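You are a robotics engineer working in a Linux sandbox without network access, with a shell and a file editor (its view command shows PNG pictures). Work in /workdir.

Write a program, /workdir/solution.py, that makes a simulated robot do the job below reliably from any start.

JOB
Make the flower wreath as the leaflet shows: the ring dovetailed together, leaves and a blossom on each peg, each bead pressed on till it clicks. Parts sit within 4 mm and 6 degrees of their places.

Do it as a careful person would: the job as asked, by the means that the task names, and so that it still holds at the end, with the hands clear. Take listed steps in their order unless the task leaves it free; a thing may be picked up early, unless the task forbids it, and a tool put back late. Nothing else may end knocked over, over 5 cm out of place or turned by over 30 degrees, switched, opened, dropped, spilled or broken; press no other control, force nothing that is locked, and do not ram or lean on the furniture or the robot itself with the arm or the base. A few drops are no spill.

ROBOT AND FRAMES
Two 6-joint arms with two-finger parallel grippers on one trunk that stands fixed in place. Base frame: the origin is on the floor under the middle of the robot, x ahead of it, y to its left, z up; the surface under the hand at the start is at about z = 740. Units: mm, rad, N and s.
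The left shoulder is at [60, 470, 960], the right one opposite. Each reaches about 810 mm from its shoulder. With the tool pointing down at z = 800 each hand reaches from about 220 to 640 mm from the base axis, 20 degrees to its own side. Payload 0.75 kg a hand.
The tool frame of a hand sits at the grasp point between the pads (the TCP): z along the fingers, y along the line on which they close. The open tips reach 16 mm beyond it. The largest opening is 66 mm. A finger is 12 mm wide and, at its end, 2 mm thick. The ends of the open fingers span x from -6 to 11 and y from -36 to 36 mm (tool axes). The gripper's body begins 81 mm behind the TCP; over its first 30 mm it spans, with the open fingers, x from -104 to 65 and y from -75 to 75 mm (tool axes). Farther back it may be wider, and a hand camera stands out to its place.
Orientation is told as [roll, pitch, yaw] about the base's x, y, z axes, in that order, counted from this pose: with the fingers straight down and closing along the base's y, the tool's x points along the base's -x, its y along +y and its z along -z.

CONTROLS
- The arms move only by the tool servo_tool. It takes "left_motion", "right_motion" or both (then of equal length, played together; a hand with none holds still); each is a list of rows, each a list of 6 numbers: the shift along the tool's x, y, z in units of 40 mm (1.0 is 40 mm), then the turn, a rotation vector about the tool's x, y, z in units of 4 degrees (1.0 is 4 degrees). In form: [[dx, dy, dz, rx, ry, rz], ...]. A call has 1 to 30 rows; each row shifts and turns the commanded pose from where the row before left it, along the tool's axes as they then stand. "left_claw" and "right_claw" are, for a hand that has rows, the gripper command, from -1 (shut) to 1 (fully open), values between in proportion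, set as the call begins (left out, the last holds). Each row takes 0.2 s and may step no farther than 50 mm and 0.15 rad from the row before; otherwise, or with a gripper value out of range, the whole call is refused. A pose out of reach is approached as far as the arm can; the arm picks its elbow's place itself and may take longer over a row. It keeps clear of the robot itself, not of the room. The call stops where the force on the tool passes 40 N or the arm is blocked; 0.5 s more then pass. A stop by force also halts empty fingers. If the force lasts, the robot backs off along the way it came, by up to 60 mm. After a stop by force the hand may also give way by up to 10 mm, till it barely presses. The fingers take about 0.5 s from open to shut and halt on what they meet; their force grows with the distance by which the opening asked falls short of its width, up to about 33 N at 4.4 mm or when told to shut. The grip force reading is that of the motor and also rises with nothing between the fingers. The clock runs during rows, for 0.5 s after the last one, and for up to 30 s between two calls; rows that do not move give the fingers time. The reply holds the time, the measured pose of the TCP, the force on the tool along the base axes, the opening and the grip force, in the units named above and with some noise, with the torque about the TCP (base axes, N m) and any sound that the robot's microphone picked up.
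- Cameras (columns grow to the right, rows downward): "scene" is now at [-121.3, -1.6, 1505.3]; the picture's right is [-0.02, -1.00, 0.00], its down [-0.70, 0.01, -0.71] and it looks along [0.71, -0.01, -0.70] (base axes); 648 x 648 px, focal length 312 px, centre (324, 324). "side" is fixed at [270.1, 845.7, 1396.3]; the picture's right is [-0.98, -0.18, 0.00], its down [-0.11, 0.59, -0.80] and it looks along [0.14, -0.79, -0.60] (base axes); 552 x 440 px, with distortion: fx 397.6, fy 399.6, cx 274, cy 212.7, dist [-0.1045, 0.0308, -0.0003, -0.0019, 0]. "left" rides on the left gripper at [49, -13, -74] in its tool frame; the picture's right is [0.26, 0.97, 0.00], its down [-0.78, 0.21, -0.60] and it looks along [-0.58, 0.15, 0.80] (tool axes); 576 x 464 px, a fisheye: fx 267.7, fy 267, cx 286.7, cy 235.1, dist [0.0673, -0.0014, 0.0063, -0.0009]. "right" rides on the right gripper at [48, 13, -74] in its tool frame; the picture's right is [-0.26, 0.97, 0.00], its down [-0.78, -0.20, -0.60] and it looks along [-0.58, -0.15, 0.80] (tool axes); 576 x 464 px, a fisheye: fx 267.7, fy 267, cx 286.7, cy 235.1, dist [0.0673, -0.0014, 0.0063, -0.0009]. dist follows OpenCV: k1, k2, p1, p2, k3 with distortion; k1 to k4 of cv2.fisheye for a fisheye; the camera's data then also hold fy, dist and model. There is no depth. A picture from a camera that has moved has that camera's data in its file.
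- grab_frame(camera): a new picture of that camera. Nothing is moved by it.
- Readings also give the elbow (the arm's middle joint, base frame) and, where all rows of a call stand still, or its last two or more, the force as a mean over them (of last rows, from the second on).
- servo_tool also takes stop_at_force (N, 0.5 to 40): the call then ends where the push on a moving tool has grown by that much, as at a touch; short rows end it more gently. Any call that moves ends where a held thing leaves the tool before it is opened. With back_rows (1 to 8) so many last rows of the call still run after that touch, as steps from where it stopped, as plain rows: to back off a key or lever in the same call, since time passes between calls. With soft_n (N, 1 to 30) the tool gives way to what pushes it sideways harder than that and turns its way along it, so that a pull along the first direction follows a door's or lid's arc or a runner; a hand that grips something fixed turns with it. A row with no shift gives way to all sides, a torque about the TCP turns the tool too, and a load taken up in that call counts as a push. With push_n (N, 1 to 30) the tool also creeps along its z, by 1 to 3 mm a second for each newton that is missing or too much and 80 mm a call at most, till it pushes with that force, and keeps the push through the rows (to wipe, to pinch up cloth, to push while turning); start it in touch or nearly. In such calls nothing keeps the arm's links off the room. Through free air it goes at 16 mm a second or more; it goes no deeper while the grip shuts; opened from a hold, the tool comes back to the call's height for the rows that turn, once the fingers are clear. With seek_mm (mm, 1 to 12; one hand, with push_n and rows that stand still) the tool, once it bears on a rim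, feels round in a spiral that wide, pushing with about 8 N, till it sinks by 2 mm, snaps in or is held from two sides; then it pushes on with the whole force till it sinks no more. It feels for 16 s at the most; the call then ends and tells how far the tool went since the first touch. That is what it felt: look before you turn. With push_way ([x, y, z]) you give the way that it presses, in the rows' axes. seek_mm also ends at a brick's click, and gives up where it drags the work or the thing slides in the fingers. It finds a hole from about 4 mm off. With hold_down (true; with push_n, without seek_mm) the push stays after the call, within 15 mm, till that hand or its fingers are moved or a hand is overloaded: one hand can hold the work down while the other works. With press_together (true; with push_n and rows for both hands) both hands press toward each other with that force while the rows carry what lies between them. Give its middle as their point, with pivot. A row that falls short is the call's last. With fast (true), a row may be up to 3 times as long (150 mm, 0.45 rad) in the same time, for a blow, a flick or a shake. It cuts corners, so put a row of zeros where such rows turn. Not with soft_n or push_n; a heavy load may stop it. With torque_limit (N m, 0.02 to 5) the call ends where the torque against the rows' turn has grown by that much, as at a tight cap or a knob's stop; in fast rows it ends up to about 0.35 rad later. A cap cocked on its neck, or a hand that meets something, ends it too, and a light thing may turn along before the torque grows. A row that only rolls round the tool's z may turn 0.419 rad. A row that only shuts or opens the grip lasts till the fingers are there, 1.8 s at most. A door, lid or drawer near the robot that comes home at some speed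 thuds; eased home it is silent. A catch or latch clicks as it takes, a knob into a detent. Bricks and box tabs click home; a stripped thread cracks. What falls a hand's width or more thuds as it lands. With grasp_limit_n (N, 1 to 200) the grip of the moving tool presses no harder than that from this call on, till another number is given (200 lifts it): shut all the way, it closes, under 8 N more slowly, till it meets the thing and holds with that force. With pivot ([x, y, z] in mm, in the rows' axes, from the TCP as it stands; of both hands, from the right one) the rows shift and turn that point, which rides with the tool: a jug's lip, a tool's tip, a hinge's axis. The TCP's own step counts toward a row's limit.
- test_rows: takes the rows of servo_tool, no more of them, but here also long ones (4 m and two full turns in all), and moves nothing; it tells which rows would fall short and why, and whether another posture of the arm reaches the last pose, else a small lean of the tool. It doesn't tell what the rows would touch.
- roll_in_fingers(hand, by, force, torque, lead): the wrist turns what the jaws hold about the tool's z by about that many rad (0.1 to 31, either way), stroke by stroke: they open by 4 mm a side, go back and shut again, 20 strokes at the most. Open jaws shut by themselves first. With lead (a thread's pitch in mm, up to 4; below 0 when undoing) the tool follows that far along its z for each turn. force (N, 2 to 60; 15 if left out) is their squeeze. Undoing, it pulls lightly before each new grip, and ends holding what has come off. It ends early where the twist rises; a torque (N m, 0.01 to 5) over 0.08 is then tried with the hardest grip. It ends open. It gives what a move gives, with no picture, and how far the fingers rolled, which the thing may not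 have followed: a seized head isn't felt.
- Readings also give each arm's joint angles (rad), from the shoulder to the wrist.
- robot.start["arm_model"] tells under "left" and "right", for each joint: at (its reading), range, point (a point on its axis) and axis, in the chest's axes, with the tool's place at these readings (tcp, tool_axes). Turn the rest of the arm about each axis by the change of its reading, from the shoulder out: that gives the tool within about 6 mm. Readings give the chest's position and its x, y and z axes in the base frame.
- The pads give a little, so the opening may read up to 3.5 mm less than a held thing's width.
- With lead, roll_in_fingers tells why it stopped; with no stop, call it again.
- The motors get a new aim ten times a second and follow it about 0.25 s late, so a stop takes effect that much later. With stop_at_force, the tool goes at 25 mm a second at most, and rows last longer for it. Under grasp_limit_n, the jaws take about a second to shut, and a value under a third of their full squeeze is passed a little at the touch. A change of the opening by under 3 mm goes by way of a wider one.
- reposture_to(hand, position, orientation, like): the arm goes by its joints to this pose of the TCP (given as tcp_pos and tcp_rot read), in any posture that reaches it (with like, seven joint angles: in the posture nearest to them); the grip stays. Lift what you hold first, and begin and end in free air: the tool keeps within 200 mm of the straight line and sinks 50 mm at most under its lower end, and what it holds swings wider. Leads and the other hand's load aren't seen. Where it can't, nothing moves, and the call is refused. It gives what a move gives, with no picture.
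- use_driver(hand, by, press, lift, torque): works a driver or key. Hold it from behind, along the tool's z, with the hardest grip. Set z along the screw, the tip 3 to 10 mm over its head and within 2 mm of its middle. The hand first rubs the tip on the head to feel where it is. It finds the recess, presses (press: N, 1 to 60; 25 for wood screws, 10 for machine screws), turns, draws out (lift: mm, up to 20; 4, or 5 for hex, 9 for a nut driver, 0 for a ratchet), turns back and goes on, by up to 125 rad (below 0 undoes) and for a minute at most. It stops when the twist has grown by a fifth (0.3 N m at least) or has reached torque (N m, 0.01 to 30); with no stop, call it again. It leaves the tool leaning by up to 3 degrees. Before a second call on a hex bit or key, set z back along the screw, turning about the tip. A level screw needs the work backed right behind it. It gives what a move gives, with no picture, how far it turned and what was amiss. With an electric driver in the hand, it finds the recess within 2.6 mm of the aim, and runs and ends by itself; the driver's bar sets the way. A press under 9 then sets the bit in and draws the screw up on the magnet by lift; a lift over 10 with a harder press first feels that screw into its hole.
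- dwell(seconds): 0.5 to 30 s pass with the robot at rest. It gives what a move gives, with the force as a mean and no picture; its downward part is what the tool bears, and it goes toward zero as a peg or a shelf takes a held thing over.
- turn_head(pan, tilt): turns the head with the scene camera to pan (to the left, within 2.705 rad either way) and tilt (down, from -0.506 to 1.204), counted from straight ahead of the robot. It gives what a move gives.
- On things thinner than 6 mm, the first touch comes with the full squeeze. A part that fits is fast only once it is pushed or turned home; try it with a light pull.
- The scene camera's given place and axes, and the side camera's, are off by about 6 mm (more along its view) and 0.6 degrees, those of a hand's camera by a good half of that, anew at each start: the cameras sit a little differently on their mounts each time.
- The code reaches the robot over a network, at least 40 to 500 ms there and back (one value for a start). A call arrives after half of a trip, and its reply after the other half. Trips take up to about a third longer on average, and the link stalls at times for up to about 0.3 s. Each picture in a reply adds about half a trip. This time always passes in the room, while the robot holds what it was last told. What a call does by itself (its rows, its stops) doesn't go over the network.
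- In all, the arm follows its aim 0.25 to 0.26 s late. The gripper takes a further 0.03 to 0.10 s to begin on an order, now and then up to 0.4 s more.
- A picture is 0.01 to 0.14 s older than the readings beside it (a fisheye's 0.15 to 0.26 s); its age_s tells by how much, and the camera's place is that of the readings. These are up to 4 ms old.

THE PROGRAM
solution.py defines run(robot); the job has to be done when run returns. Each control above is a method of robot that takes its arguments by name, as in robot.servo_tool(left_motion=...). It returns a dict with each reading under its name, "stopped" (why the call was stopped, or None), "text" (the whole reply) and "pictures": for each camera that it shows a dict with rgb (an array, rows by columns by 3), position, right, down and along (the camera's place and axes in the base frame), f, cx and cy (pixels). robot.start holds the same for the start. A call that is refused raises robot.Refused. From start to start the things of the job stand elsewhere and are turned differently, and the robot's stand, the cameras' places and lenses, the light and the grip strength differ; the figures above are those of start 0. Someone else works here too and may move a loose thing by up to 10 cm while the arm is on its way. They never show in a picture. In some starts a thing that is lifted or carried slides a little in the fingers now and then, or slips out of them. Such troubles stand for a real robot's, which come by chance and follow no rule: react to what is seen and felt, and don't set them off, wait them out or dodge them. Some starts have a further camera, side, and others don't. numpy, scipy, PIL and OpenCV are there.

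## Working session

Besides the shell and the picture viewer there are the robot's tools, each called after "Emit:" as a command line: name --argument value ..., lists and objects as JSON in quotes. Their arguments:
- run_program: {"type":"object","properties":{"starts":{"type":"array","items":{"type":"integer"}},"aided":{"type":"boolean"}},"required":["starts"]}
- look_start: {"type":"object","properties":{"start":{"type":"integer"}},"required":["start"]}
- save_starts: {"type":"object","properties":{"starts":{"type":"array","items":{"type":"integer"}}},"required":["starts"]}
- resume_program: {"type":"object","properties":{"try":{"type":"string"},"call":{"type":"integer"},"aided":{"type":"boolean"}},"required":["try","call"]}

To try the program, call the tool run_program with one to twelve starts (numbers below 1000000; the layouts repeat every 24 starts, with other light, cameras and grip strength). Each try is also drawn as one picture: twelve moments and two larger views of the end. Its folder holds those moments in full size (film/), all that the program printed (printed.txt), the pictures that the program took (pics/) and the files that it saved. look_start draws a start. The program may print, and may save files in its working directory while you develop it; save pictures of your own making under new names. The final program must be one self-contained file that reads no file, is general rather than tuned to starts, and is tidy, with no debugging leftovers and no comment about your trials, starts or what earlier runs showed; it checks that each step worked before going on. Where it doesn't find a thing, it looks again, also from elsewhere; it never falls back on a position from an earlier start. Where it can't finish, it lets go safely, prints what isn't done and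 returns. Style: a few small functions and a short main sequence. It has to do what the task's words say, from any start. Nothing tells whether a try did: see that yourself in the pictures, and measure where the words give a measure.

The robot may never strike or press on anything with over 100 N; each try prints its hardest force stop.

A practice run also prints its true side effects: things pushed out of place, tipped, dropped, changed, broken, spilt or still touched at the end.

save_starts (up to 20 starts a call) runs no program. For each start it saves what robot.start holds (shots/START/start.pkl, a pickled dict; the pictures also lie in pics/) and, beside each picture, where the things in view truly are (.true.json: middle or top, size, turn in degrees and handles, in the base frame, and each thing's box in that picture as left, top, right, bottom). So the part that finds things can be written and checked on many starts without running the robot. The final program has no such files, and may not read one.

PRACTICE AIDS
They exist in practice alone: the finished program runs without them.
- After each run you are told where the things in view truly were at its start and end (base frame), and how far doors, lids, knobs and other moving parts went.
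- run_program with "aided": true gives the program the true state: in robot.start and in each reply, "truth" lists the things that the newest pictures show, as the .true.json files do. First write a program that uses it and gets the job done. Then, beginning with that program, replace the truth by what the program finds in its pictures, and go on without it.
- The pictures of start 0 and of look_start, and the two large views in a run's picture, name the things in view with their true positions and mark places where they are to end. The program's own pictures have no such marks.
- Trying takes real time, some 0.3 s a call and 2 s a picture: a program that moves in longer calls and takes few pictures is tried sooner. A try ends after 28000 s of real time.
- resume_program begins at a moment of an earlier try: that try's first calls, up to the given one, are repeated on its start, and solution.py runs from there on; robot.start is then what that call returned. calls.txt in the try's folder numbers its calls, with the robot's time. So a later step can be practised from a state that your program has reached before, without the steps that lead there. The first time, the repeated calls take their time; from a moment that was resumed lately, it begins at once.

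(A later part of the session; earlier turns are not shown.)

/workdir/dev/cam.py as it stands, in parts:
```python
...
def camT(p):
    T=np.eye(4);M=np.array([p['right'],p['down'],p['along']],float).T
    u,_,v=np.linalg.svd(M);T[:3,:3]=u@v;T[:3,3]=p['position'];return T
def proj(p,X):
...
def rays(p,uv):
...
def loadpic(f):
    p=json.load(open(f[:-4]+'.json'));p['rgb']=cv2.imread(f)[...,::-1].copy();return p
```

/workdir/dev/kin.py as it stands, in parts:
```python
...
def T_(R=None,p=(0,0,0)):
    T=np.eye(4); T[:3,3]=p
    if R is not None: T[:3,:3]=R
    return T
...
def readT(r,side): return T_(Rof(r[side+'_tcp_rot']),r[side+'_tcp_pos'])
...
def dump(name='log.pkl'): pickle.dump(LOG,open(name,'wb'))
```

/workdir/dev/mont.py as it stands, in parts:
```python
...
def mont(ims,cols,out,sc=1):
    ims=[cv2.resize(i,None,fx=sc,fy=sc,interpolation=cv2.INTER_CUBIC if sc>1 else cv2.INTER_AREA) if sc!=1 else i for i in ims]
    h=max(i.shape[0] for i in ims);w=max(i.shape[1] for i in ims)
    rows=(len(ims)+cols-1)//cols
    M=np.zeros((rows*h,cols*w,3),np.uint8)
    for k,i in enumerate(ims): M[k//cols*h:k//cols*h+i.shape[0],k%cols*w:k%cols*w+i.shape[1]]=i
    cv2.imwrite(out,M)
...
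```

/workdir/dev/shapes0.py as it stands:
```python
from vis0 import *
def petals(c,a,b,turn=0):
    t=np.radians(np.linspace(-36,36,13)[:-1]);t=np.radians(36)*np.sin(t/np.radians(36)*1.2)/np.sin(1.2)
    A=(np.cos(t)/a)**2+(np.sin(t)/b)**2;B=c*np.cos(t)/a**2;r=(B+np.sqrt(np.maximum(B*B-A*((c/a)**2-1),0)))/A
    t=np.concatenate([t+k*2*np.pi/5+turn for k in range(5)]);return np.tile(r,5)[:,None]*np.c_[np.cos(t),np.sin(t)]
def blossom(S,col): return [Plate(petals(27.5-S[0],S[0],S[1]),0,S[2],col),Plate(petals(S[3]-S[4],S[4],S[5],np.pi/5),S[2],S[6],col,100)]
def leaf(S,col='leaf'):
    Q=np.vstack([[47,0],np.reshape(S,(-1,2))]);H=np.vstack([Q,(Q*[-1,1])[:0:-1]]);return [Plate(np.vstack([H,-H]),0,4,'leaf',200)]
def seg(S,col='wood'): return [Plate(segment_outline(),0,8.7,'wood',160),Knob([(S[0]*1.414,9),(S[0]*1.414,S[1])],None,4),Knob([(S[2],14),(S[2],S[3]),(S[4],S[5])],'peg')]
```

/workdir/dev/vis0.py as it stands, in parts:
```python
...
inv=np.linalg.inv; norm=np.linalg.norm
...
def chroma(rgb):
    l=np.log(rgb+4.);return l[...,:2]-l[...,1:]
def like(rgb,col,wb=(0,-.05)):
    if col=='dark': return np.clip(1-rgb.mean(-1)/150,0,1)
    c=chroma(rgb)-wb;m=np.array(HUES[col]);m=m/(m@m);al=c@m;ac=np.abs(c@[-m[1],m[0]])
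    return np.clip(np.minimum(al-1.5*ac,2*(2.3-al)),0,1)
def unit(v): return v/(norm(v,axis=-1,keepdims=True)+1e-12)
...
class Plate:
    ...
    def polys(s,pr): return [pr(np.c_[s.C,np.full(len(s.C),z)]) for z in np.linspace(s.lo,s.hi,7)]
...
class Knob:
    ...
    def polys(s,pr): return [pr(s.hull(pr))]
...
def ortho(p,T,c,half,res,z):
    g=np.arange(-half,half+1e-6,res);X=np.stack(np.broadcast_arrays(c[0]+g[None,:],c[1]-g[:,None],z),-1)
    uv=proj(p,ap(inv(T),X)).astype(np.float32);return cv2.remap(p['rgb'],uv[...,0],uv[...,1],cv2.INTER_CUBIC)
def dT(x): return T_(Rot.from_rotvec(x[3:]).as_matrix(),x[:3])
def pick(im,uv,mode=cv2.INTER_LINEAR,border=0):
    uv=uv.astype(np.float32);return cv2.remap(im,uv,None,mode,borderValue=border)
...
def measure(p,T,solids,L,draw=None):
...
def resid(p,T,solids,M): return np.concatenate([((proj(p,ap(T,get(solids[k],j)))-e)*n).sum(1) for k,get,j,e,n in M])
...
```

View /workdir/tmp/m.png

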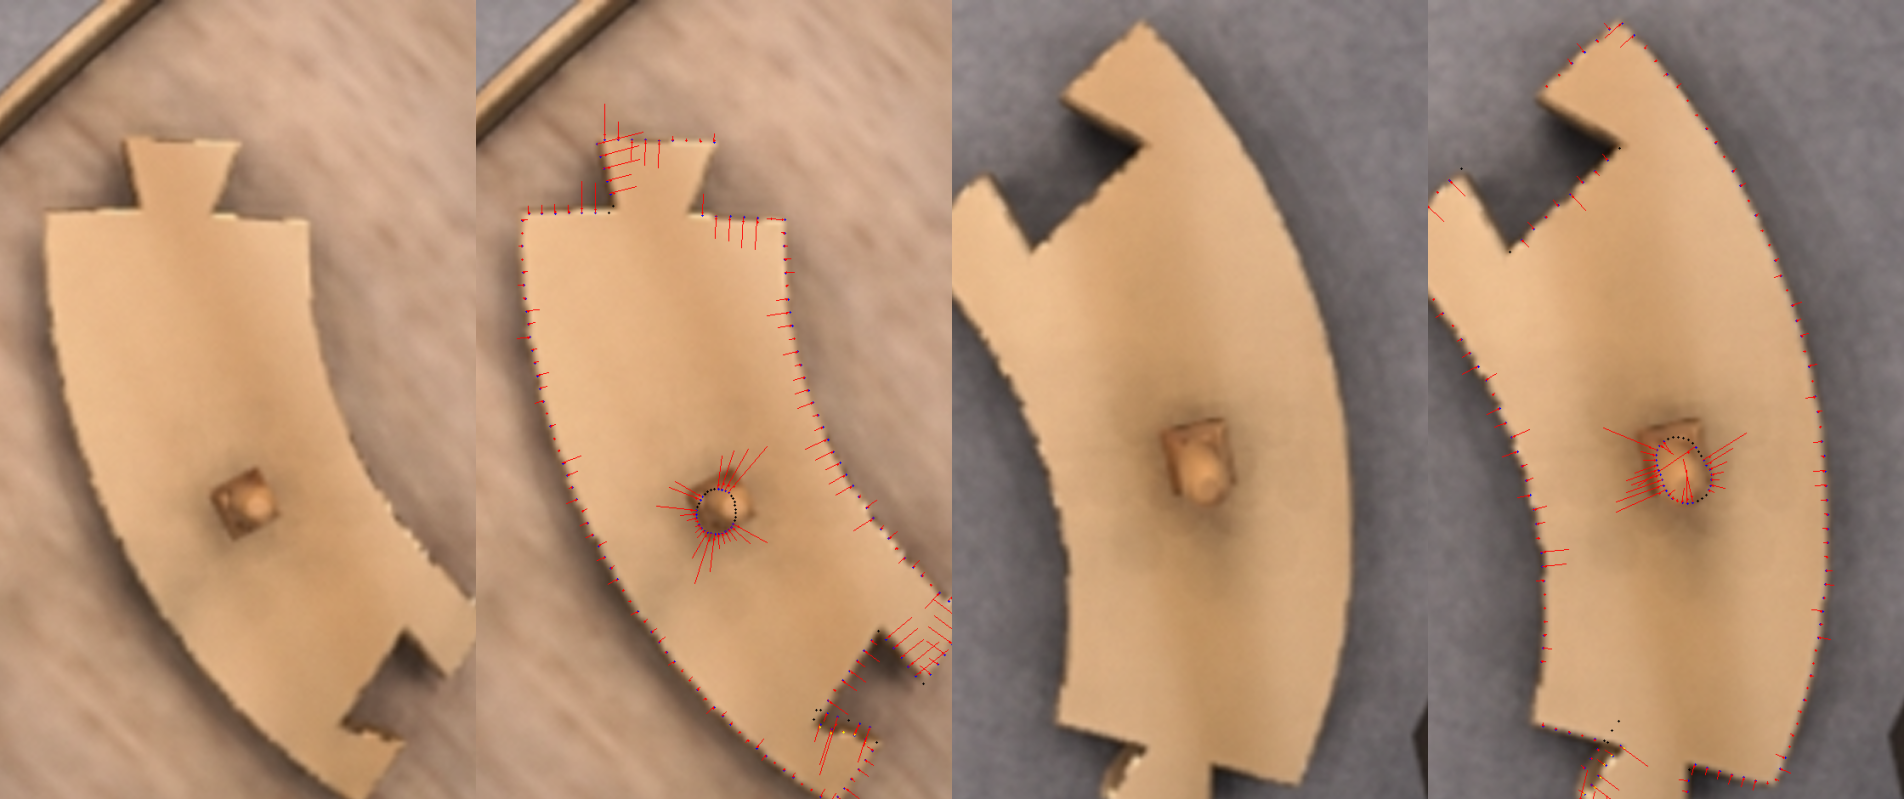

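```bash
cd /workdir; rm tmp/m.png; cat > dev/b.py <<'E'
from shapes0 import *
from scipy.optimize import least_squares
def fing(S,w):
    xa,xb,t,xa2,xb2,t2,za,zb,y0,y2=S;o=[]
    for sg in(-1,1):
        k=Knob([(1,1)],'dark',n=70);k.X=np.array([[xa,0,za],[xb,0,zb],[xa,t,za],[xb2,y2,0],[xa2,t2,0],[xb2-2,t2-2,0]])+[0,w/2+y0,0];k.X[:,1]*=sg;o.append(k)
    return o
S=np.array([-5,5,1,-5,9,12,16,16,0,0.]);C={}
for f in ['006_start0','006_start24','006_start48']+[f'007_start{s}' for s in(4,7,14,18,28)]:
    P=[e for e in pickle.load(open(f'runs/{f}/log.pkl','rb')) if e['kind']=='pic']
    for e in (P[27:37] if f[:3]=='006' else [e for e in P if e['tag']=='finger']):
        w=e['r'][e['side']+'_gripper_width']
        if w>8: C.setdefault((f,e['side']),[]).append(dict(p=e['pic'],w=w,T0=inv(camT(e['pic']))@readT(e['r'],e['side'])))
X={}
for key,V in C.items():
    v=V[0];p=v['p'];m=cv2.morphologyEx((p['rgb'].max(2)<80).astype(np.uint8),cv2.MORPH_OPEN,np.ones((3,3)));U=np.argwhere(m)[:,::-1];A=np.array([[-5,-33,16],[-5,33,16.]]);tips=[]
    for a in A:
        u=proj(p,ap(v['T0'],a));d=unit(proj(p,ap(v['T0'],a*[1,.98,1]+[-1,0,0]))-u);W=U[norm(U-u,axis=1)<50];tips.append(W[(W@d).argmax()])
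    X[key]=np.r_[least_squares(lambda x:(proj(p,ap(v['T0'],A+x))-tips).ravel(),np.zeros(3)).x,0,0,0]
    for v in V: v['p']['fm']=np.zeros((464,576),np.uint8);v['p']['f32']=v['p']['rgb'].astype(np.float32)
sig=np.array([3.5]*3+[.006]*3);S0=S.copy();K=list(C)
def TT(v,x): c=T_(None,inv(v['T0'])[:3,3]);return v['T0']@c@dT(x)@inv(c)
for L in(8,5,3,2,2):
    for key,V in C.items():
        for v in V: v['M']=measure(v['p'],TT(v,X[key]),fing(S,v['w']),L)
    for rep in range(3):
        n=len(S)+6*len(K);pr=np.r_[np.full(len(S),5.),np.tile(sig,len(K))];H=np.diag(1/pr**2);b=H@np.r_[S-S0,np.ravel([X[k] for k in K])];rms=[]
        for i,key in enumerate(K):
            f=lambda y:np.concatenate([resid(v['p'],TT(v,y[10:]),fing(y[:10],v['w']),v['M']) for v in C[key]]);y=np.r_[S,X[key]];r=f(y)
            J=np.stack([(f(y+1e-5*np.eye(16)[j])-r)/1e-5 for j in range(16)],1);w=1/(1+(r/(L/5))**2);ix=np.r_[:10,10+6*i:16+6*i];H[np.ix_(ix,ix)]+=J.T*w@J;b[ix]+=J.T@(w*r);rms.append(np.median(abs(r))*1.48)
        d=-np.linalg.solve(H,b);S+=d[:10]
        for i,key in enumerate(K): X[key]+=d[10+6*i:16+6*i]
print('xa,xb,t,xa2,xb2,t2,za,zb,y0,y2',S,np.sqrt(np.diag(inv(H)))[:10],np.array(rms))
for k in K: print(k,X[k][:3],np.degrees(X[k][3:]),inv(C[k][0]['T0'])[:3,3],inv(TT(C[k][0],X[k]))[:3,3])
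ims=[]
for v in C[K[10]]:
    im=(255*(v['p']['rgb'][...,::-1]/255)**.6).astype(np.uint8).copy();T=TT(v,X[K[10]])
    for k in fing(S,v['w']): cv2.polylines(im,[k.polys(lambda X:proj(v['p'],ap(T,X)))[0].round().astype(np.int32)],True,(0,0,255))
    ims.append(im)
mont(ims,2,'tmp/m.png',1.4);pickle.dump([(v['p'],v['w'],TT(v,X[k])) for k in K[6:12] for v in C[k]],open('tmp/fing.pkl','wb'))
E
python3 dev/b.py
```

```text
xa,xb,t,xa2,xb2,t2,za,zb,y0,y2 [-10.9    5.23   1.   -14.72  -1.29  14.67  16.02  10.65   2.     1.04] [0.86 0.84 5.   0.98 0.86 0.2  0.34 0.36 0.04 0.08] [1.35 0.98 0.9  1.11 1.52 1.04 0.93 1.33 1.08 0.84 0.97 0.87 0.65 1.38 1.03 0.86]
('006_start0', 'right') [-12.91   0.04  -5.11] [-0.07 -0.19  0.04] [ 47.37  12.68 -73.86] [ 60.3   12.62 -68.79]
('006_start0', 'left') [ -2.23   1.17 -18.1 ] [ 0.1  -0.2  -0.47] [ 49.75 -13.15 -72.39] [ 52.05 -14.27 -54.3 ]
('006_start24', 'right') [ -1.06   0.38 -19.29] [-0.23 -0.17  0.44] [ 47.98  12.23 -73.89] [ 49.1   11.77 -54.61]
('006_start24', 'left') [ -0.99  -1.64 -20.05] [ 0.23 -0.22 -0.34] [ 48.15 -13.78 -73.18] [ 49.2  -12.05 -53.14]
('006_start48', 'right') [ -3.74   0.38 -17.69] [-0.29 -0.24  0.58] [ 48.27  13.45 -73.17] [ 52.08  12.94 -55.49]
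('006_start48', 'left') [ -2.63   0.83 -18.5 ] [ 0.05 -0.21 -0.52] [ 49.58 -12.08 -72.91] [ 52.29 -12.86 -54.42]
('007_start4', 'left') [  2.57   2.11 -20.57] [ 0.1  -0.08 -0.09] [ 49.42 -13.53 -72.97] [ 46.87 -15.62 -52.39]
('007_start4', 'right') [  4.34  -3.29 -21.63] [-0.04 -0.15  0.27] [ 48.38  12.22 -73.51] [ 44.11  15.51 -51.87]
('007_start7', 'left') [ -4.14   0.52 -17.55] [ 0.22 -0.28 -0.42] [ 47.34 -12.65 -73.49] [ 51.57 -13.07 -55.95]
('007_start7', 'right') [ -7.2   -3.57 -14.91] [-0.15 -0.21  0.08] [ 48.43  13.46 -73.7 ] [ 55.69  16.98 -58.81]
('007_start14', 'left') [  2.3    1.31 -20.63] [-0.13 -0.1  -0.11] [ 49.53 -13.68 -72.95] [ 47.26 -15.04 -52.32]
('007_start14', 'right') [  1.64  -0.41 -20.89] [ 0.03 -0.09  0.25] [ 48.02  12.1  -73.7 ] [ 46.42  12.53 -52.81]
('007_start18', 'left') [  4.09  -0.41 -22.21] [ 0.23 -0.17 -0.55] [ 47.72 -11.49 -72.68] [ 43.69 -11.03 -50.45]
('007_start18', 'right') [  4.02   1.74 -21.87] [ 0.07 -0.14 -0.08] [ 49.66  13.23 -72.95] [ 45.7   11.52 -51.07]
('007_start28', 'left') [  0.34  -4.17 -19.95] [-0.01 -0.18 -0.34] [ 48.02 -14.33 -72.95] [ 47.72 -10.17 -52.99]
('007_start28', 'right') [  3.94   1.65 -22.56] [ 0.11 -0.15  0.29] [ 47.45  13.11 -73.66] [ 43.56  11.52 -51.09]
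```

View /workdir/tmp/m.png

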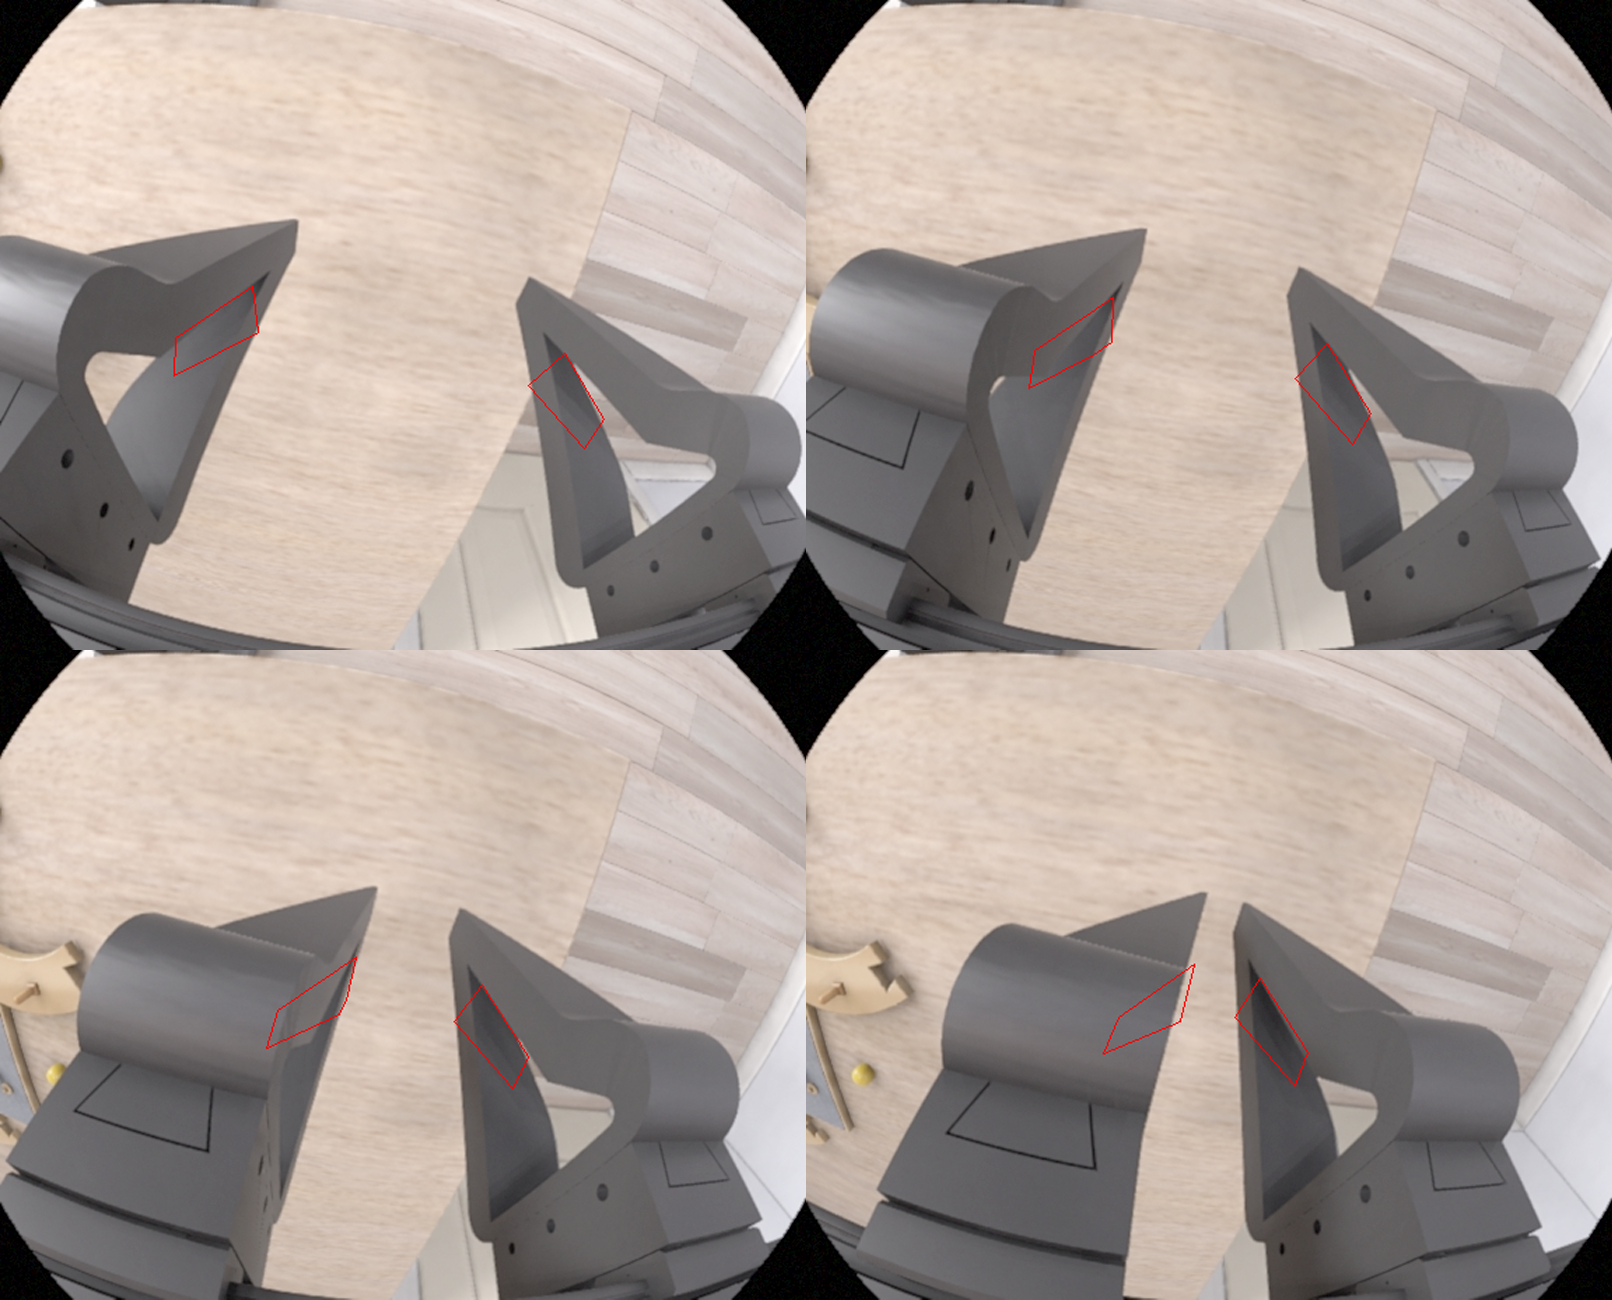

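```bash
cd /workdir; rm tmp/m.png; python3 - <<'E'
s=open('dev/b.py').read()
a=s.index("X={}");b=s.index("sig=np")
s=s[:a]+'''X={}
for key,V in C.items():
    tips=[]
    for v in V:
        p=v['p'];m=cv2.morphologyEx((p['rgb'].max(2)<85).astype(np.uint8),cv2.MORPH_OPEN,np.ones((2,2)));U=np.argwhere(m)[:,::-1]
        for sg in(-1,1):
            a=np.array([-5,sg*v['w']/2,16]);u=proj(p,ap(v['T0'],a));d=unit(proj(p,ap(v['T0'],a+[-1,-.2*sg,0]))-u);W=U[norm(U-u,axis=1)<30]
            if v['w']>20: tips.append((v,a,sg,W[(W@d).argmax()]))
        v['p']['fm']=np.zeros((464,576),np.uint8);v['p']['f32']=v['p']['rgb'].astype(np.float32)
    o=least_squares(lambda x:np.ravel([proj(p,ap(v['T0'],a+x[:3]+[0,sg*x[3],0]))-u for v,a,sg,u in tips]),np.zeros(4),loss='soft_l1');print(key,o.x,abs(o.fun).max().round(1));X[key]=np.r_[o.x[:3],0,0,0]
S[8]=float(sys.argv[1])
'''+s[b:]
open('dev/b.py','w').write(s)
E
python3 dev/b.py 0 | head -17
```

```text
('006_start0', 'right') [-14.09  -0.76  -0.2    0.4 ] 18.4
('006_start0', 'left') [ -3.33   1.72 -13.55   1.33] 1.9
('006_start24', 'right') [ -3.33   0.4  -13.47   2.46] 1.5
('006_start24', 'left') [ -0.51  -1.25 -16.27   2.27] 1.6
('006_start48', 'right') [ -2.22   0.78 -15.05   1.55] 1.5
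('006_start48', 'left') [ -1.55   1.27 -15.61   1.19] 2.1
('007_start4', 'left') [ -1.39   2.03 -15.21   2.41] 4.8
('007_start4', 'right') [  1.86  -2.55 -19.66   1.88] 12.3
('007_start7', 'left') [ -2.53   0.65 -14.59   1.58] 1.7
('007_start7', 'right') [-6.94 -2.85 -8.88  2.43] 4.1
('007_start14', 'left') [ -1.57   1.99 -15.19   2.43] 4.5
('007_start14', 'right') [ -3.82  -0.73 -12.63   2.96] 1.6
('007_start18', 'left') [ -0.17   0.24 -15.51   3.4 ] 3.8
('007_start18', 'right') [ -1.44   1.87 -15.22   2.72] 4.2
('007_start28', 'left') [ -3.35  -2.62 -12.93   2.61] 4.6
('007_start28', 'right') [ -0.62   0.85 -16.18   2.8 ] 3.2
xa,xb,t,xa2,xb2,t2,za,zb,y0,y2 [-5.28 -1.42  1.   -8.1   3.35 10.18  9.91 33.89  0.86  0.8 ] [0.84 0.85 5.   0.9  0.86 0.17 0.4  0.56 0.03 0.13] [0.75 0.84 0.79 0.69 0.93 0.75 0.89 0.85 0.94 0.75 0.77 0.76 0.75 0.88 0.67 0.8 ]
```

```bash
cd /workdir; python3 - <<'E'
s=open('dev/b.py').read()
s=s.replace("S=np.array([-5,5,1,-5,9,12,16,16,0,0.])","S=np.array([7,-3,1,8,-8,9,16,16,0,0.])").replace("a=np.array([-5,sg","a=np.array([7,sg").replace("a+[-1,-.2*sg,0]","a+[1,-.2*sg,0]").replace("[xb2-2,t2-2,0]","[xb2+2,t2-4,0]").replace("print(key,o.x,abs(o.fun).max().round(1));","")
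s=s.replace("mont(ims,2,'tmp/m.png',1.4)","mont([i[120:300,140:440] for i in ims],2,'tmp/m.png',2)")
open('dev/b.py','w').write(s)
E
python3 dev/b.py 0 | tr -s ' '
```

```text
xa,xb,t,xa2,xb2,t2,za,zb,y0,y2 [ 9.26 -0.65 1.63 12.33 -6.05 8.67 15.61 15.5 -0.08 1.5 ] [0.84 0.84 0.1 0.84 0.84 0.1 0.22 0.22 0.02 0.04] [0.22 0.4 0.38 0.56 0.69 0.47 0.28 0.26 0.32 0.32 0.37 0.26 0.44 0.29 0.28 0.21]
('006_start0', 'right') [ 0.24 -4.71 -2.13] [ 0.09 0.06 -0.18] [ 47.37 12.68 -73.86] [ 47.11 17.39 -71.73]
('006_start0', 'left') [-2.5 1.96 3.5 ] [ 0.12 -0.02 0.2 ] [ 49.75 -13.15 -72.39] [ 52.24 -15.13 -75.89]
('006_start24', 'right') [-0.89 0.91 -0.17] [ 0.18 -0.01 0.06] [ 47.98 12.23 -73.89] [ 48.88 11.32 -73.72]
('006_start24', 'left') [ 1.02 -2.2 -5.81] [-0.1 -0.08 0.08] [ 48.15 -13.78 -73.18] [ 47.14 -11.59 -67.37]
('006_start48', 'right') [-2.22 1.29 -4.61] [ 0.08 -0.15 0.45] [ 48.27 13.45 -73.17] [ 50.49 12.15 -68.56]
('006_start48', 'left') [-2.05 1.52 -0.05] [ 0.09 -0.01 0.14] [ 49.58 -12.08 -72.91] [ 51.63 -13.6 -72.86]
('007_start4', 'left') [2.01 2.39 3.61] [0.32 0.01 0.18] [ 49.42 -13.53 -72.97] [ 47.4 -15.94 -76.57]
('007_start4', 'right') [ 4.65 -3.66 -2.56] [-0.18 0.08 -0.22] [ 48.38 12.22 -73.51] [ 43.71 15.85 -70.95]
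('007_start7', 'left') [-2.18 0.35 -3.78] [-0.16 -0.16 0.33] [ 47.34 -12.65 -73.49] [ 49.53 -13.02 -69.71]
('007_start7', 'right') [-5.15 -2.19 -1.17] [ 0.26 -0.11 0.3 ] [ 48.43 13.46 -73.7 ] [ 53.6 15.63 -72.55]
('007_start14', 'left') [1.25 1.07 4.49] [-0.25 0.07 -0.19] [ 49.53 -13.68 -72.95] [ 48.29 -14.73 -77.45]
('007_start14', 'right') [ 0.61 -1.07 3.81] [-0.16 0.04 0. ] [ 48.02 12.1 -73.7 ] [ 47.41 13.18 -77.51]
('007_start18', 'left') [ 4.24 -0.06 -2.16] [0.17 0.11 0.15] [ 47.72 -11.49 -72.68] [ 43.47 -11.41 -70.53]
('007_start18', 'right') [2.91 1.95 4.92] [ 0.01 0.1 -0.09] [ 49.66 13.23 -72.95] [ 46.76 11.28 -77.87]
('007_start28', 'left') [-0.2 -4.02 2.46] [-0.19 0.1 -0. ] [ 48.02 -14.33 -72.95] [ 48.22 -10.31 -75.4 ]
('007_start28', 'right') [ 3.6 0.95 -0.73] [ 0.03 0.03 -0.16] [ 47.45 13.11 -73.66] [ 43.85 12.15 -72.93]
```

View /workdir/tmp/m.png

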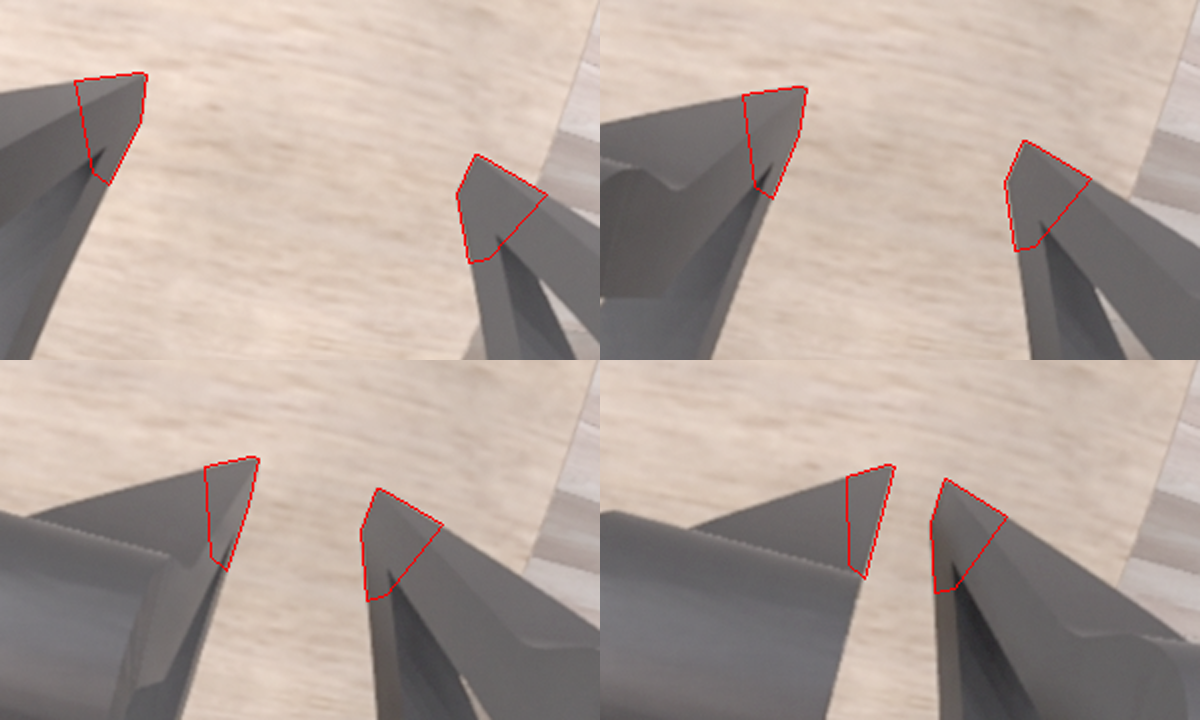

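```bash
cd /workdir; rm tmp/m.png; cp dev/b.py dev/fitfinger.py
cat > dev/b.py <<'E'
from shapes0 import *
from scipy.optimize import least_squares
F=pickle.load(open('tmp/fing.pkl','rb'));p,w,T=F[16];C=inv(T)
U=np.array([(530,280),(665,385),(715,392),(745,420),(750,460),(730,490),(575,588),(560,575),(518,305)])/1.4
d=rays(p,U)@C[:3,:3].T;n=np.array([0,1,.096]);X=C[:3,3]+d*((33+1.5-C[:3,3]@n)/(d@n))[:,None];print((X-[4.3,33,15.55]).round(0).tolist())
print([ (y,(proj(p,ap(T,X[3]+[0,y,0]))*1.4).round()) for y in (15,20,25)])
out=pickle.load(open('tmp/fits.pkl','rb'))
ims=[]
for s in(7,18):
    p=loadpic(f'runs/007_start{s}/pics/007_scene.png');tr=[e for e in pickle.load(open(f'runs/007_start{s}/log.pkl','rb')) if e['kind']=='truth'][0]['truth']
    for t in tr:
        if t['name'] in('leaf spray','felt blossom'): print(t['centre'][:2],t['yaw'],end=';')
    o=ortho(p,camT(p),(480,0),600,1,750)
    c=chroma(cv2.GaussianBlur(o,(0,0),2).astype(np.float32));print()
    for nm,m in(('tray',(norm(c-[0,-.05],axis=2)<.17)&(o.mean(2)>60)),('mat',c[...,0]<-.22)):
        m[:,:380]=0;m[:,840:]=0
        for k in cv2.findContours(cv2.morphologyEx(m.astype(np.uint8),cv2.MORPH_OPEN,np.ones((9,9))),cv2.RETR_EXTERNAL,cv2.CHAIN_APPROX_NONE)[0]:
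            if cv2.contourArea(k)>30000: r=cv2.minAreaRect(k);print(nm,np.array([r[0][0]-120,600-r[0][1],*r[1],r[2]]))
A=[cv2.imread(f'runs/007_start4/pics/{k}_left.png') for k in('017','019','024','009')]
mont([A[0][20:170,380:530],A[1][0:150,60:210],A[2][30:180,330:480],A[3][10:160,426:576]],4,'tmp/m.png',3.2)
E
python3 dev/b.py | tr -s ' '
```

```text
[[5.0, 0.0, -2.0], [17.0, 5.0, -55.0], [23.0, 6.0, -62.0], [24.0, 7.0, -69.0], [21.0, 7.0, -74.0], [16.0, 7.0, -75.0], [-25.0, 7.0, -74.0], [-28.0, 7.0, -70.0], [-4.0, 0.0, -2.0]]
[(15, array([789., 427.])), (20, array([801., 429.])), (25, array([811., 430.]))]
[617.0, -315.0] -91.0;[547.0, -508.0] -68.0;[537.0, -314.0] -91.0;[602.0, -428.0] -45.0;[457.0, -313.0] -91.0;[496.0, -426.0] -22.0;[377.0, -312.0] -91.0;[445.0, -506.0] 1.0;[400.0, 266.0] 0.0;[390.0, -425.0] 24.0;
tray [ 497.85 -393.6 335.96 293.7 0.51]
tray [487. 222.5 295. 338. 90. ]
mat [479.5 -78.5 263. 331. 90. ]
[665.0, -277.0] -93.0;[585.0, -466.0] -70.0;[585.0, -272.0] -93.0;[644.0, -389.0] -47.0;[505.0, -267.0] -93.0;[539.0, -383.0] -24.0;[425.0, -262.0] -93.0;[483.0, -459.0] -1.0;[450.0, 316.0] 0.0;[432.0, -376.0] 22.0;
tray [ 547.27 -349.42 340.94 296.82 3.7 ]
tray [287.5 36. 728. 55. 90. ]
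tray [548. 272. 298. 342. 90.]
mat [536.5 -28.5 263. 333. 90. ]
```

View /workdir/tmp/m.png

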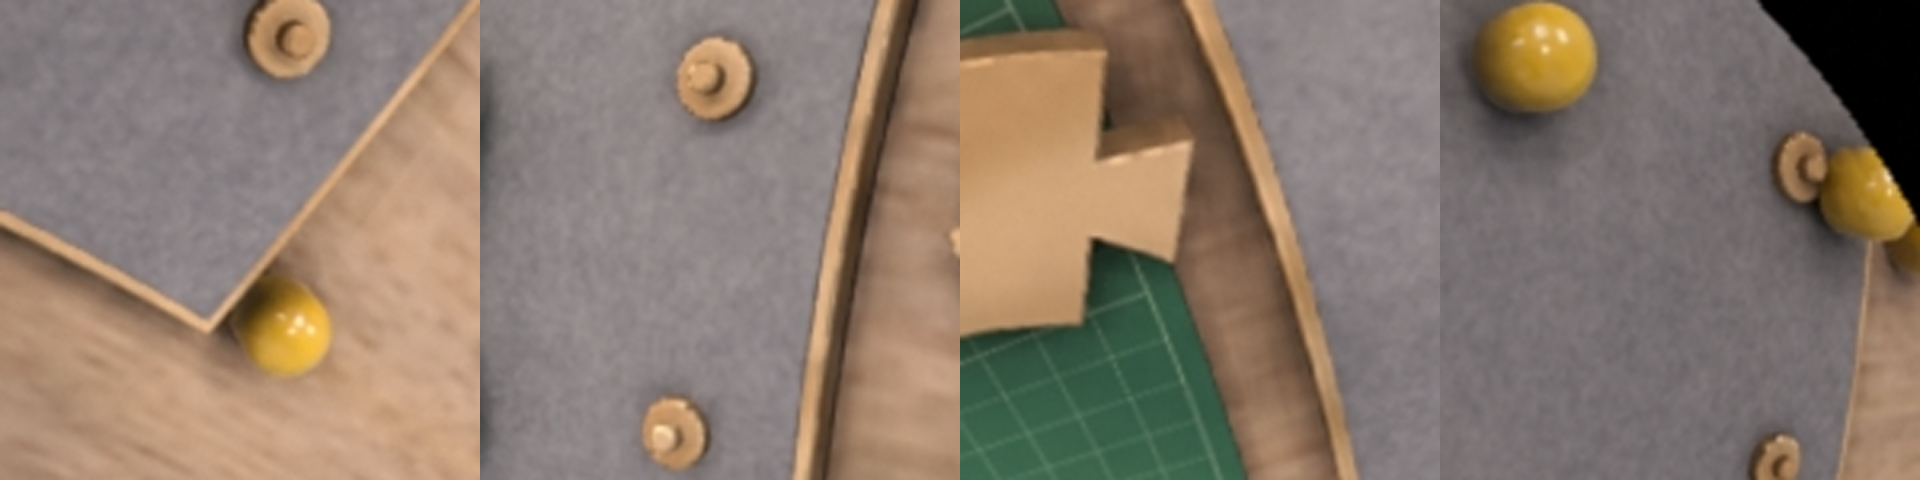

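```bash
cd /workdir; rm tmp/m.png
cat > dev/b.py <<'E'
from shapes0 import *
ims=[];V=[]
for s in(0,24):
    P=[e for e in pickle.load(open(f'runs/006_start{s}/log.pkl','rb')) if e['kind']=='pic']
    for k in list(range(37,43))+[51,52,53]:
        p=P[k]['pic'];n,l,st,c=cv2.connectedComponentsWithStats((like(p['rgb'],'bead')>.6).astype(np.uint8));j=1+st[1:,4].argmax();u=c[j].astype(int).clip(35,[541,429])
        ims.append(p['rgb'][u[1]-35:u[1]+35,u[0]-35:u[0]+35,::-1])
mont(ims,6,'tmp/m.png',4.5)
E
python3 dev/b.py | tr -s ' '
```

```text
(no output)
```

View /workdir/tmp/m.png

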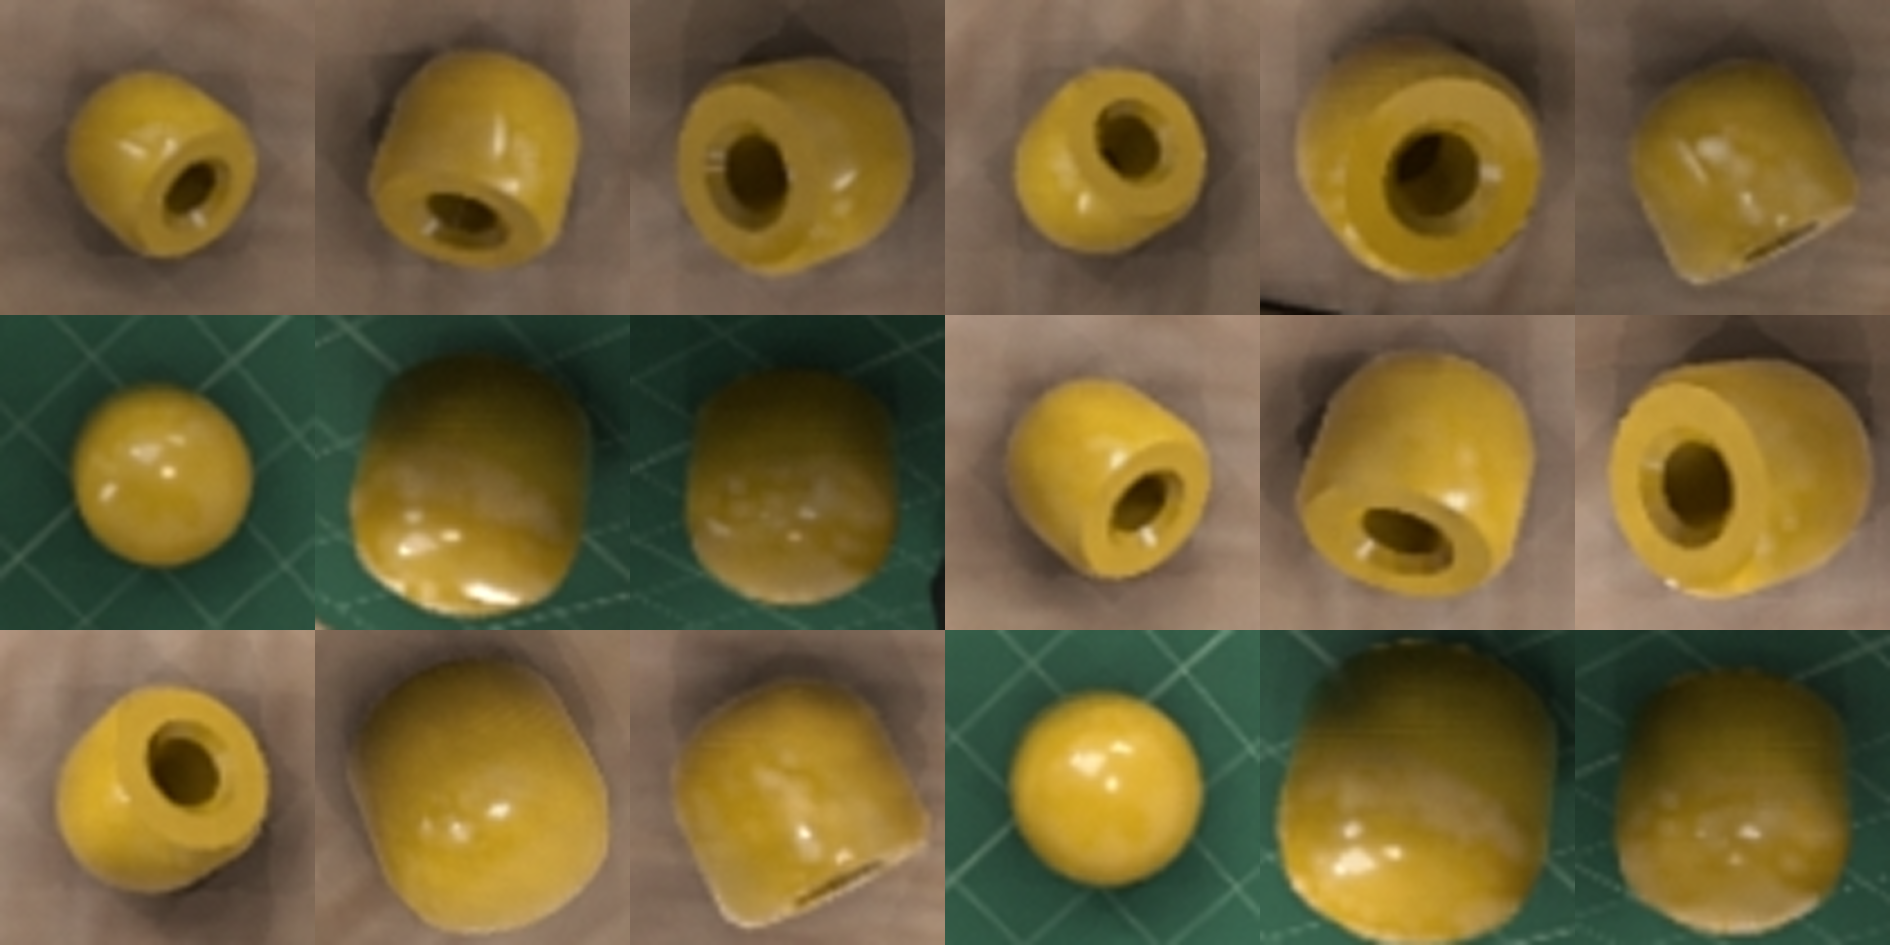

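```bash
cd /workdir; rm -f tmp/m.png; cat runs/007_start4/pics/009_left.json; echo; cat runs/007_start4/pics/007_scene.json; echo; python3 - <<'E'
import pickle,collections
c=collections.Counter()
for s in range(24):
    d=pickle.load(open(f'shots/{s}/start.pkl','rb'))
    for k,p in d['pictures'].items(): c[k,p.get('model'),p['rgb'].shape,round(p['f'],-1)]+=1
print(c);print([k for k in d],d['text'][:600])
E
df -h /workdir | tail -1
cat > dev/b.py <<'E'
from shapes0 import *
from scipy.optimize import least_squares
def planes(p):
    m=(like(cv2.GaussianBlur(p['rgb'],(0,0),.8),'bead')>.5).astype(np.uint8);c=max(cv2.findContours(m,cv2.RETR_EXTERNAL,cv2.CHAIN_APPROX_NONE)[0],key=cv2.contourArea)[:,0].astype(float)
    o=c.mean(0);a=np.linspace(0,2*np.pi,120,endpoint=False);d=np.c_[np.cos(a),np.sin(a)];H=cv2.convexHull(c.astype(np.float32))[:,0]-o
    r=np.min(np.where(d@d.T>.1,(H@d.T).max(0)[None]/np.maximum(d@d.T,.1),1e3),1);t=np.arange(-3,3.01,.25)
    I=pick(p['rgb'].astype(np.float32),o+d[:,None]*(r[:,None]+t)[...,None],cv2.INTER_CUBIC);y=I@[1,0,-1.];g=norm(I[:,:-6]-I[:,6:],axis=2)**4*(y[:,:-6]>y[:,6:])+1e-9;r=r+(g*t[3:-3]).sum(1)/g.sum(1)
    R=rays(p,o+d*r[:,None])@camT(p)[:3,:3].T;n=unit(np.cross(np.roll(R,-3,0)-np.roll(R,3,0),R));return n
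def prof(S):
    r0,r1,z1,H,e=S;t=np.linspace(0,np.pi/2,12);return np.vstack([[r0,0],[r1,z1/2],np.c_[7.5*np.cos(t).clip(0)**e,z1+(H-z1)*np.sin(t)**e]])
def res(S,a,N):
    c=N@a;h=(np.c_[np.sqrt(1-c*c),c]@prof(S).T).max(1);x=np.linalg.lstsq(N,h,rcond=None)[0];return N@x-h,x
G=[]
for s in(0,24,48):
    P=[e for e in pickle.load(open(f'runs/006_start{s}/log.pkl','rb')) if e['kind']=='pic']
    G+=[[(planes(P[k]['pic']),P[k]['pic']) for k in ks] for ks in((37,38,39,40,42),(51,52,53))]
S=np.array([6.8,7.3,9,15,1.]);D=unit(np.random.default_rng(0).normal(size=(300,3)))
A=[min(D,key=lambda a:sum((res(S,a,N)[0]**2).sum() for N,p in g)) for g in G];print(np.array(A))
o=least_squares(lambda x:np.concatenate([res(x[:5],unit(a),N)[0] for a,g in zip(x[5:].reshape(-1,3),G) for N,p in g]),np.r_[S,np.ravel(A)],loss='soft_l1',f_scale=.1)
S=o.x[:5];print(S,np.median(abs(o.fun))*1.48,prof(S).round(1).tolist())
for a,g in zip(unit(o.x[5:].reshape(-1,3)),G):
    X=np.array([res(S,a,N)[1] for N,p in g]);C=np.array([p['position'] for N,p in g]);print(a,'scale',((X-X.mean(0))*(C-C.mean(0))).sum()/((X-X.mean(0))**2).sum(),(C-X).mean(0))
E
python3 dev/b.py
```

```text
{"position": [485.6, 230.2, 888.4], "right": [0.2263, 0.974, 0.0055], "down": [0.7909, -0.187, 0.5827], "along": [0.5686, -0.1276, -0.8126], "f": 267.7, "cx": 286.7, "cy": 235.1, "fy": 267.0, "dist": [0.0673, -0.0014, 0.0063, -0.0009], "model": "fisheye", "age_s": 0.181}
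{"position": [-127.9, -0.1, 1495.4], "right": [-0.0001, -1.0, 0.0], "down": [-0.7839, 0.0001, -0.6208], "along": [0.6208, -0.0001, -0.7839], "f": 311.7, "cx": 324.0, "cy": 324.0, "age_s": 0.042}
Counter({('right', 'fisheye', (464, 576, 3), 270.0): 24, ('left', 'fisheye', (464, 576, 3), 270.0): 24, ('side', 'radial', (440, 552, 3), 540.0): 5, ('scene', None, (648, 648, 3), 280.0): 4, ('side', 'radial', (440, 552, 3), 380.0): 4, ('scene', None, (648, 648, 3), 240.0): 3, ('side', 'radial', (440, 552, 3), 490.0): 3, ('scene', None, (648, 648, 3), 290.0): 3, ('scene', None, (648, 648, 3), 310.0): 2, ('side', 'radial', (440, 552, 3), 400.0): 2, ('scene', None, (648, 648, 3), 300.0): 2, ('side', 'radial', (440, 552, 3), 470.0): 2, ('scene', None, (648, 648, 3), 270.0): 2, ('scene', None, (648, 648, 3), 250.0): 2, ('scene', None, (648, 648, 3), 330.0): 2, ('scene', None, (648, 648, 3), 320.0): 2, ('side', 'radial', (440, 552, 3), 390.0): 1, ('side', 'radial', (440, 552, 3), 410.0): 1, ('scene', None, (648, 648, 3), 260.0): 1, ('side', 'radial', (440, 552, 3), 480.0): 1, ('side', 'radial', (440, 552, 3), 450.0): 1, ('scene', None, (648, 648, 3), 340.0): 1, ('side', 'radial', (440, 552, 3), 330.0): 1, ('side', 'radial', (440, 552, 3), 430.0): 1, ('side', 'radial', (440, 552, 3), 510.0): 1, ('side', 'radial', (440, 552, 3), 420.0): 1})
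['stopped', 'text', 'clock', 'left_tcp_pos', 'left_tcp_rot', 'left_ft_force', 'left_moment', 'left_gripper_width', 'left_gripper_force', 'left_joint angles', 'left_elbow', 'right_tcp_pos', 'right_tcp_rot', 'right_ft_force', 'right_moment', 'right_gripper_width', 'right_gripper_force', 'right_joint angles', 'right_elbow', 'chest position', 'chest axes', 'head pan, tilt', 'pictures', 'arm_model'] clock: 0.0
left_tcp_pos: [270.3, 105.8, 1061.9]
left_tcp_rot: [0.011, 0.005, -0.002]
left_ft_force: [0.6, 0.1, 0.7]
left_moment: [-0.01, -0.01, -0.02]
left_gripper_width: 66.0
left_gripper_force: 0.0
left_joint angles: [1.047, 0.22, 0.0, 1.278, 0.0, 1.655, 1.045]
left_elbow: [121.5, 362.0, 1238.9]
right_tcp_pos: [333.4, -119.1, 1025.5]
right_tcp_rot: [-0.009, 0.005, 0.0]
right_ft_force: [-0.6, 0.7, -0.3]
right_moment: [0.01, 0.01, 0.0]
right_gripper_width: 65.9
right_gripper_force: 0.1
right_joint angles: [0.909, 0.305, 0.0, 1.276, -0.002, 1.573, 0.909]
right_elbow: [148.4, -355.3, 1228.9]
che
/dev/vda        252G  2.6G   79G   4% /
[[-0.29 -0.62 -0.73]
 [-0.03  0.06 -1.  ]
 [-0.29 -0.62 -0.73]
 [-0.03  0.06 -1.  ]
 [-0.29 -0.62 -0.73]
 [ 0.15  0.08  0.99]]
[ 6.82  7.38  3.36 12.93  0.54] 0.11453388675922907 [[6.8, 0.0], [7.4, 1.7], [7.5, 3.4], [7.5, 6.7], [7.3, 8.2], [7.1, 9.3], [6.8, 10.2], [6.4, 11.0], [6.0, 11.6], [5.4, 12.1], [4.7, 12.4], [3.8, 12.7], [2.6, 12.9], [0.0, 12.9]]
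[-0.25 -0.56 -0.79] scale 1.0416319571023949 [574.25 397.06 762.31]
[-0.05 -0.05 -1.  ] scale 1.037976502523251 [353.33  18.36 762.34]
[-0.25 -0.56 -0.79] scale 1.1767897328409824 [573.96 395.85 769.24]
[ 0.   -0.05 -1.  ] scale 1.1472410845782375 [352.98  22.22 768.59]
[-0.25 -0.56 -0.79] scale 1.0780295617230815 [573.8  397.59 765.38]
[0.02 0.06 1.  ] scale 1.101734412555127 [354.33  32.82 754.65]
```

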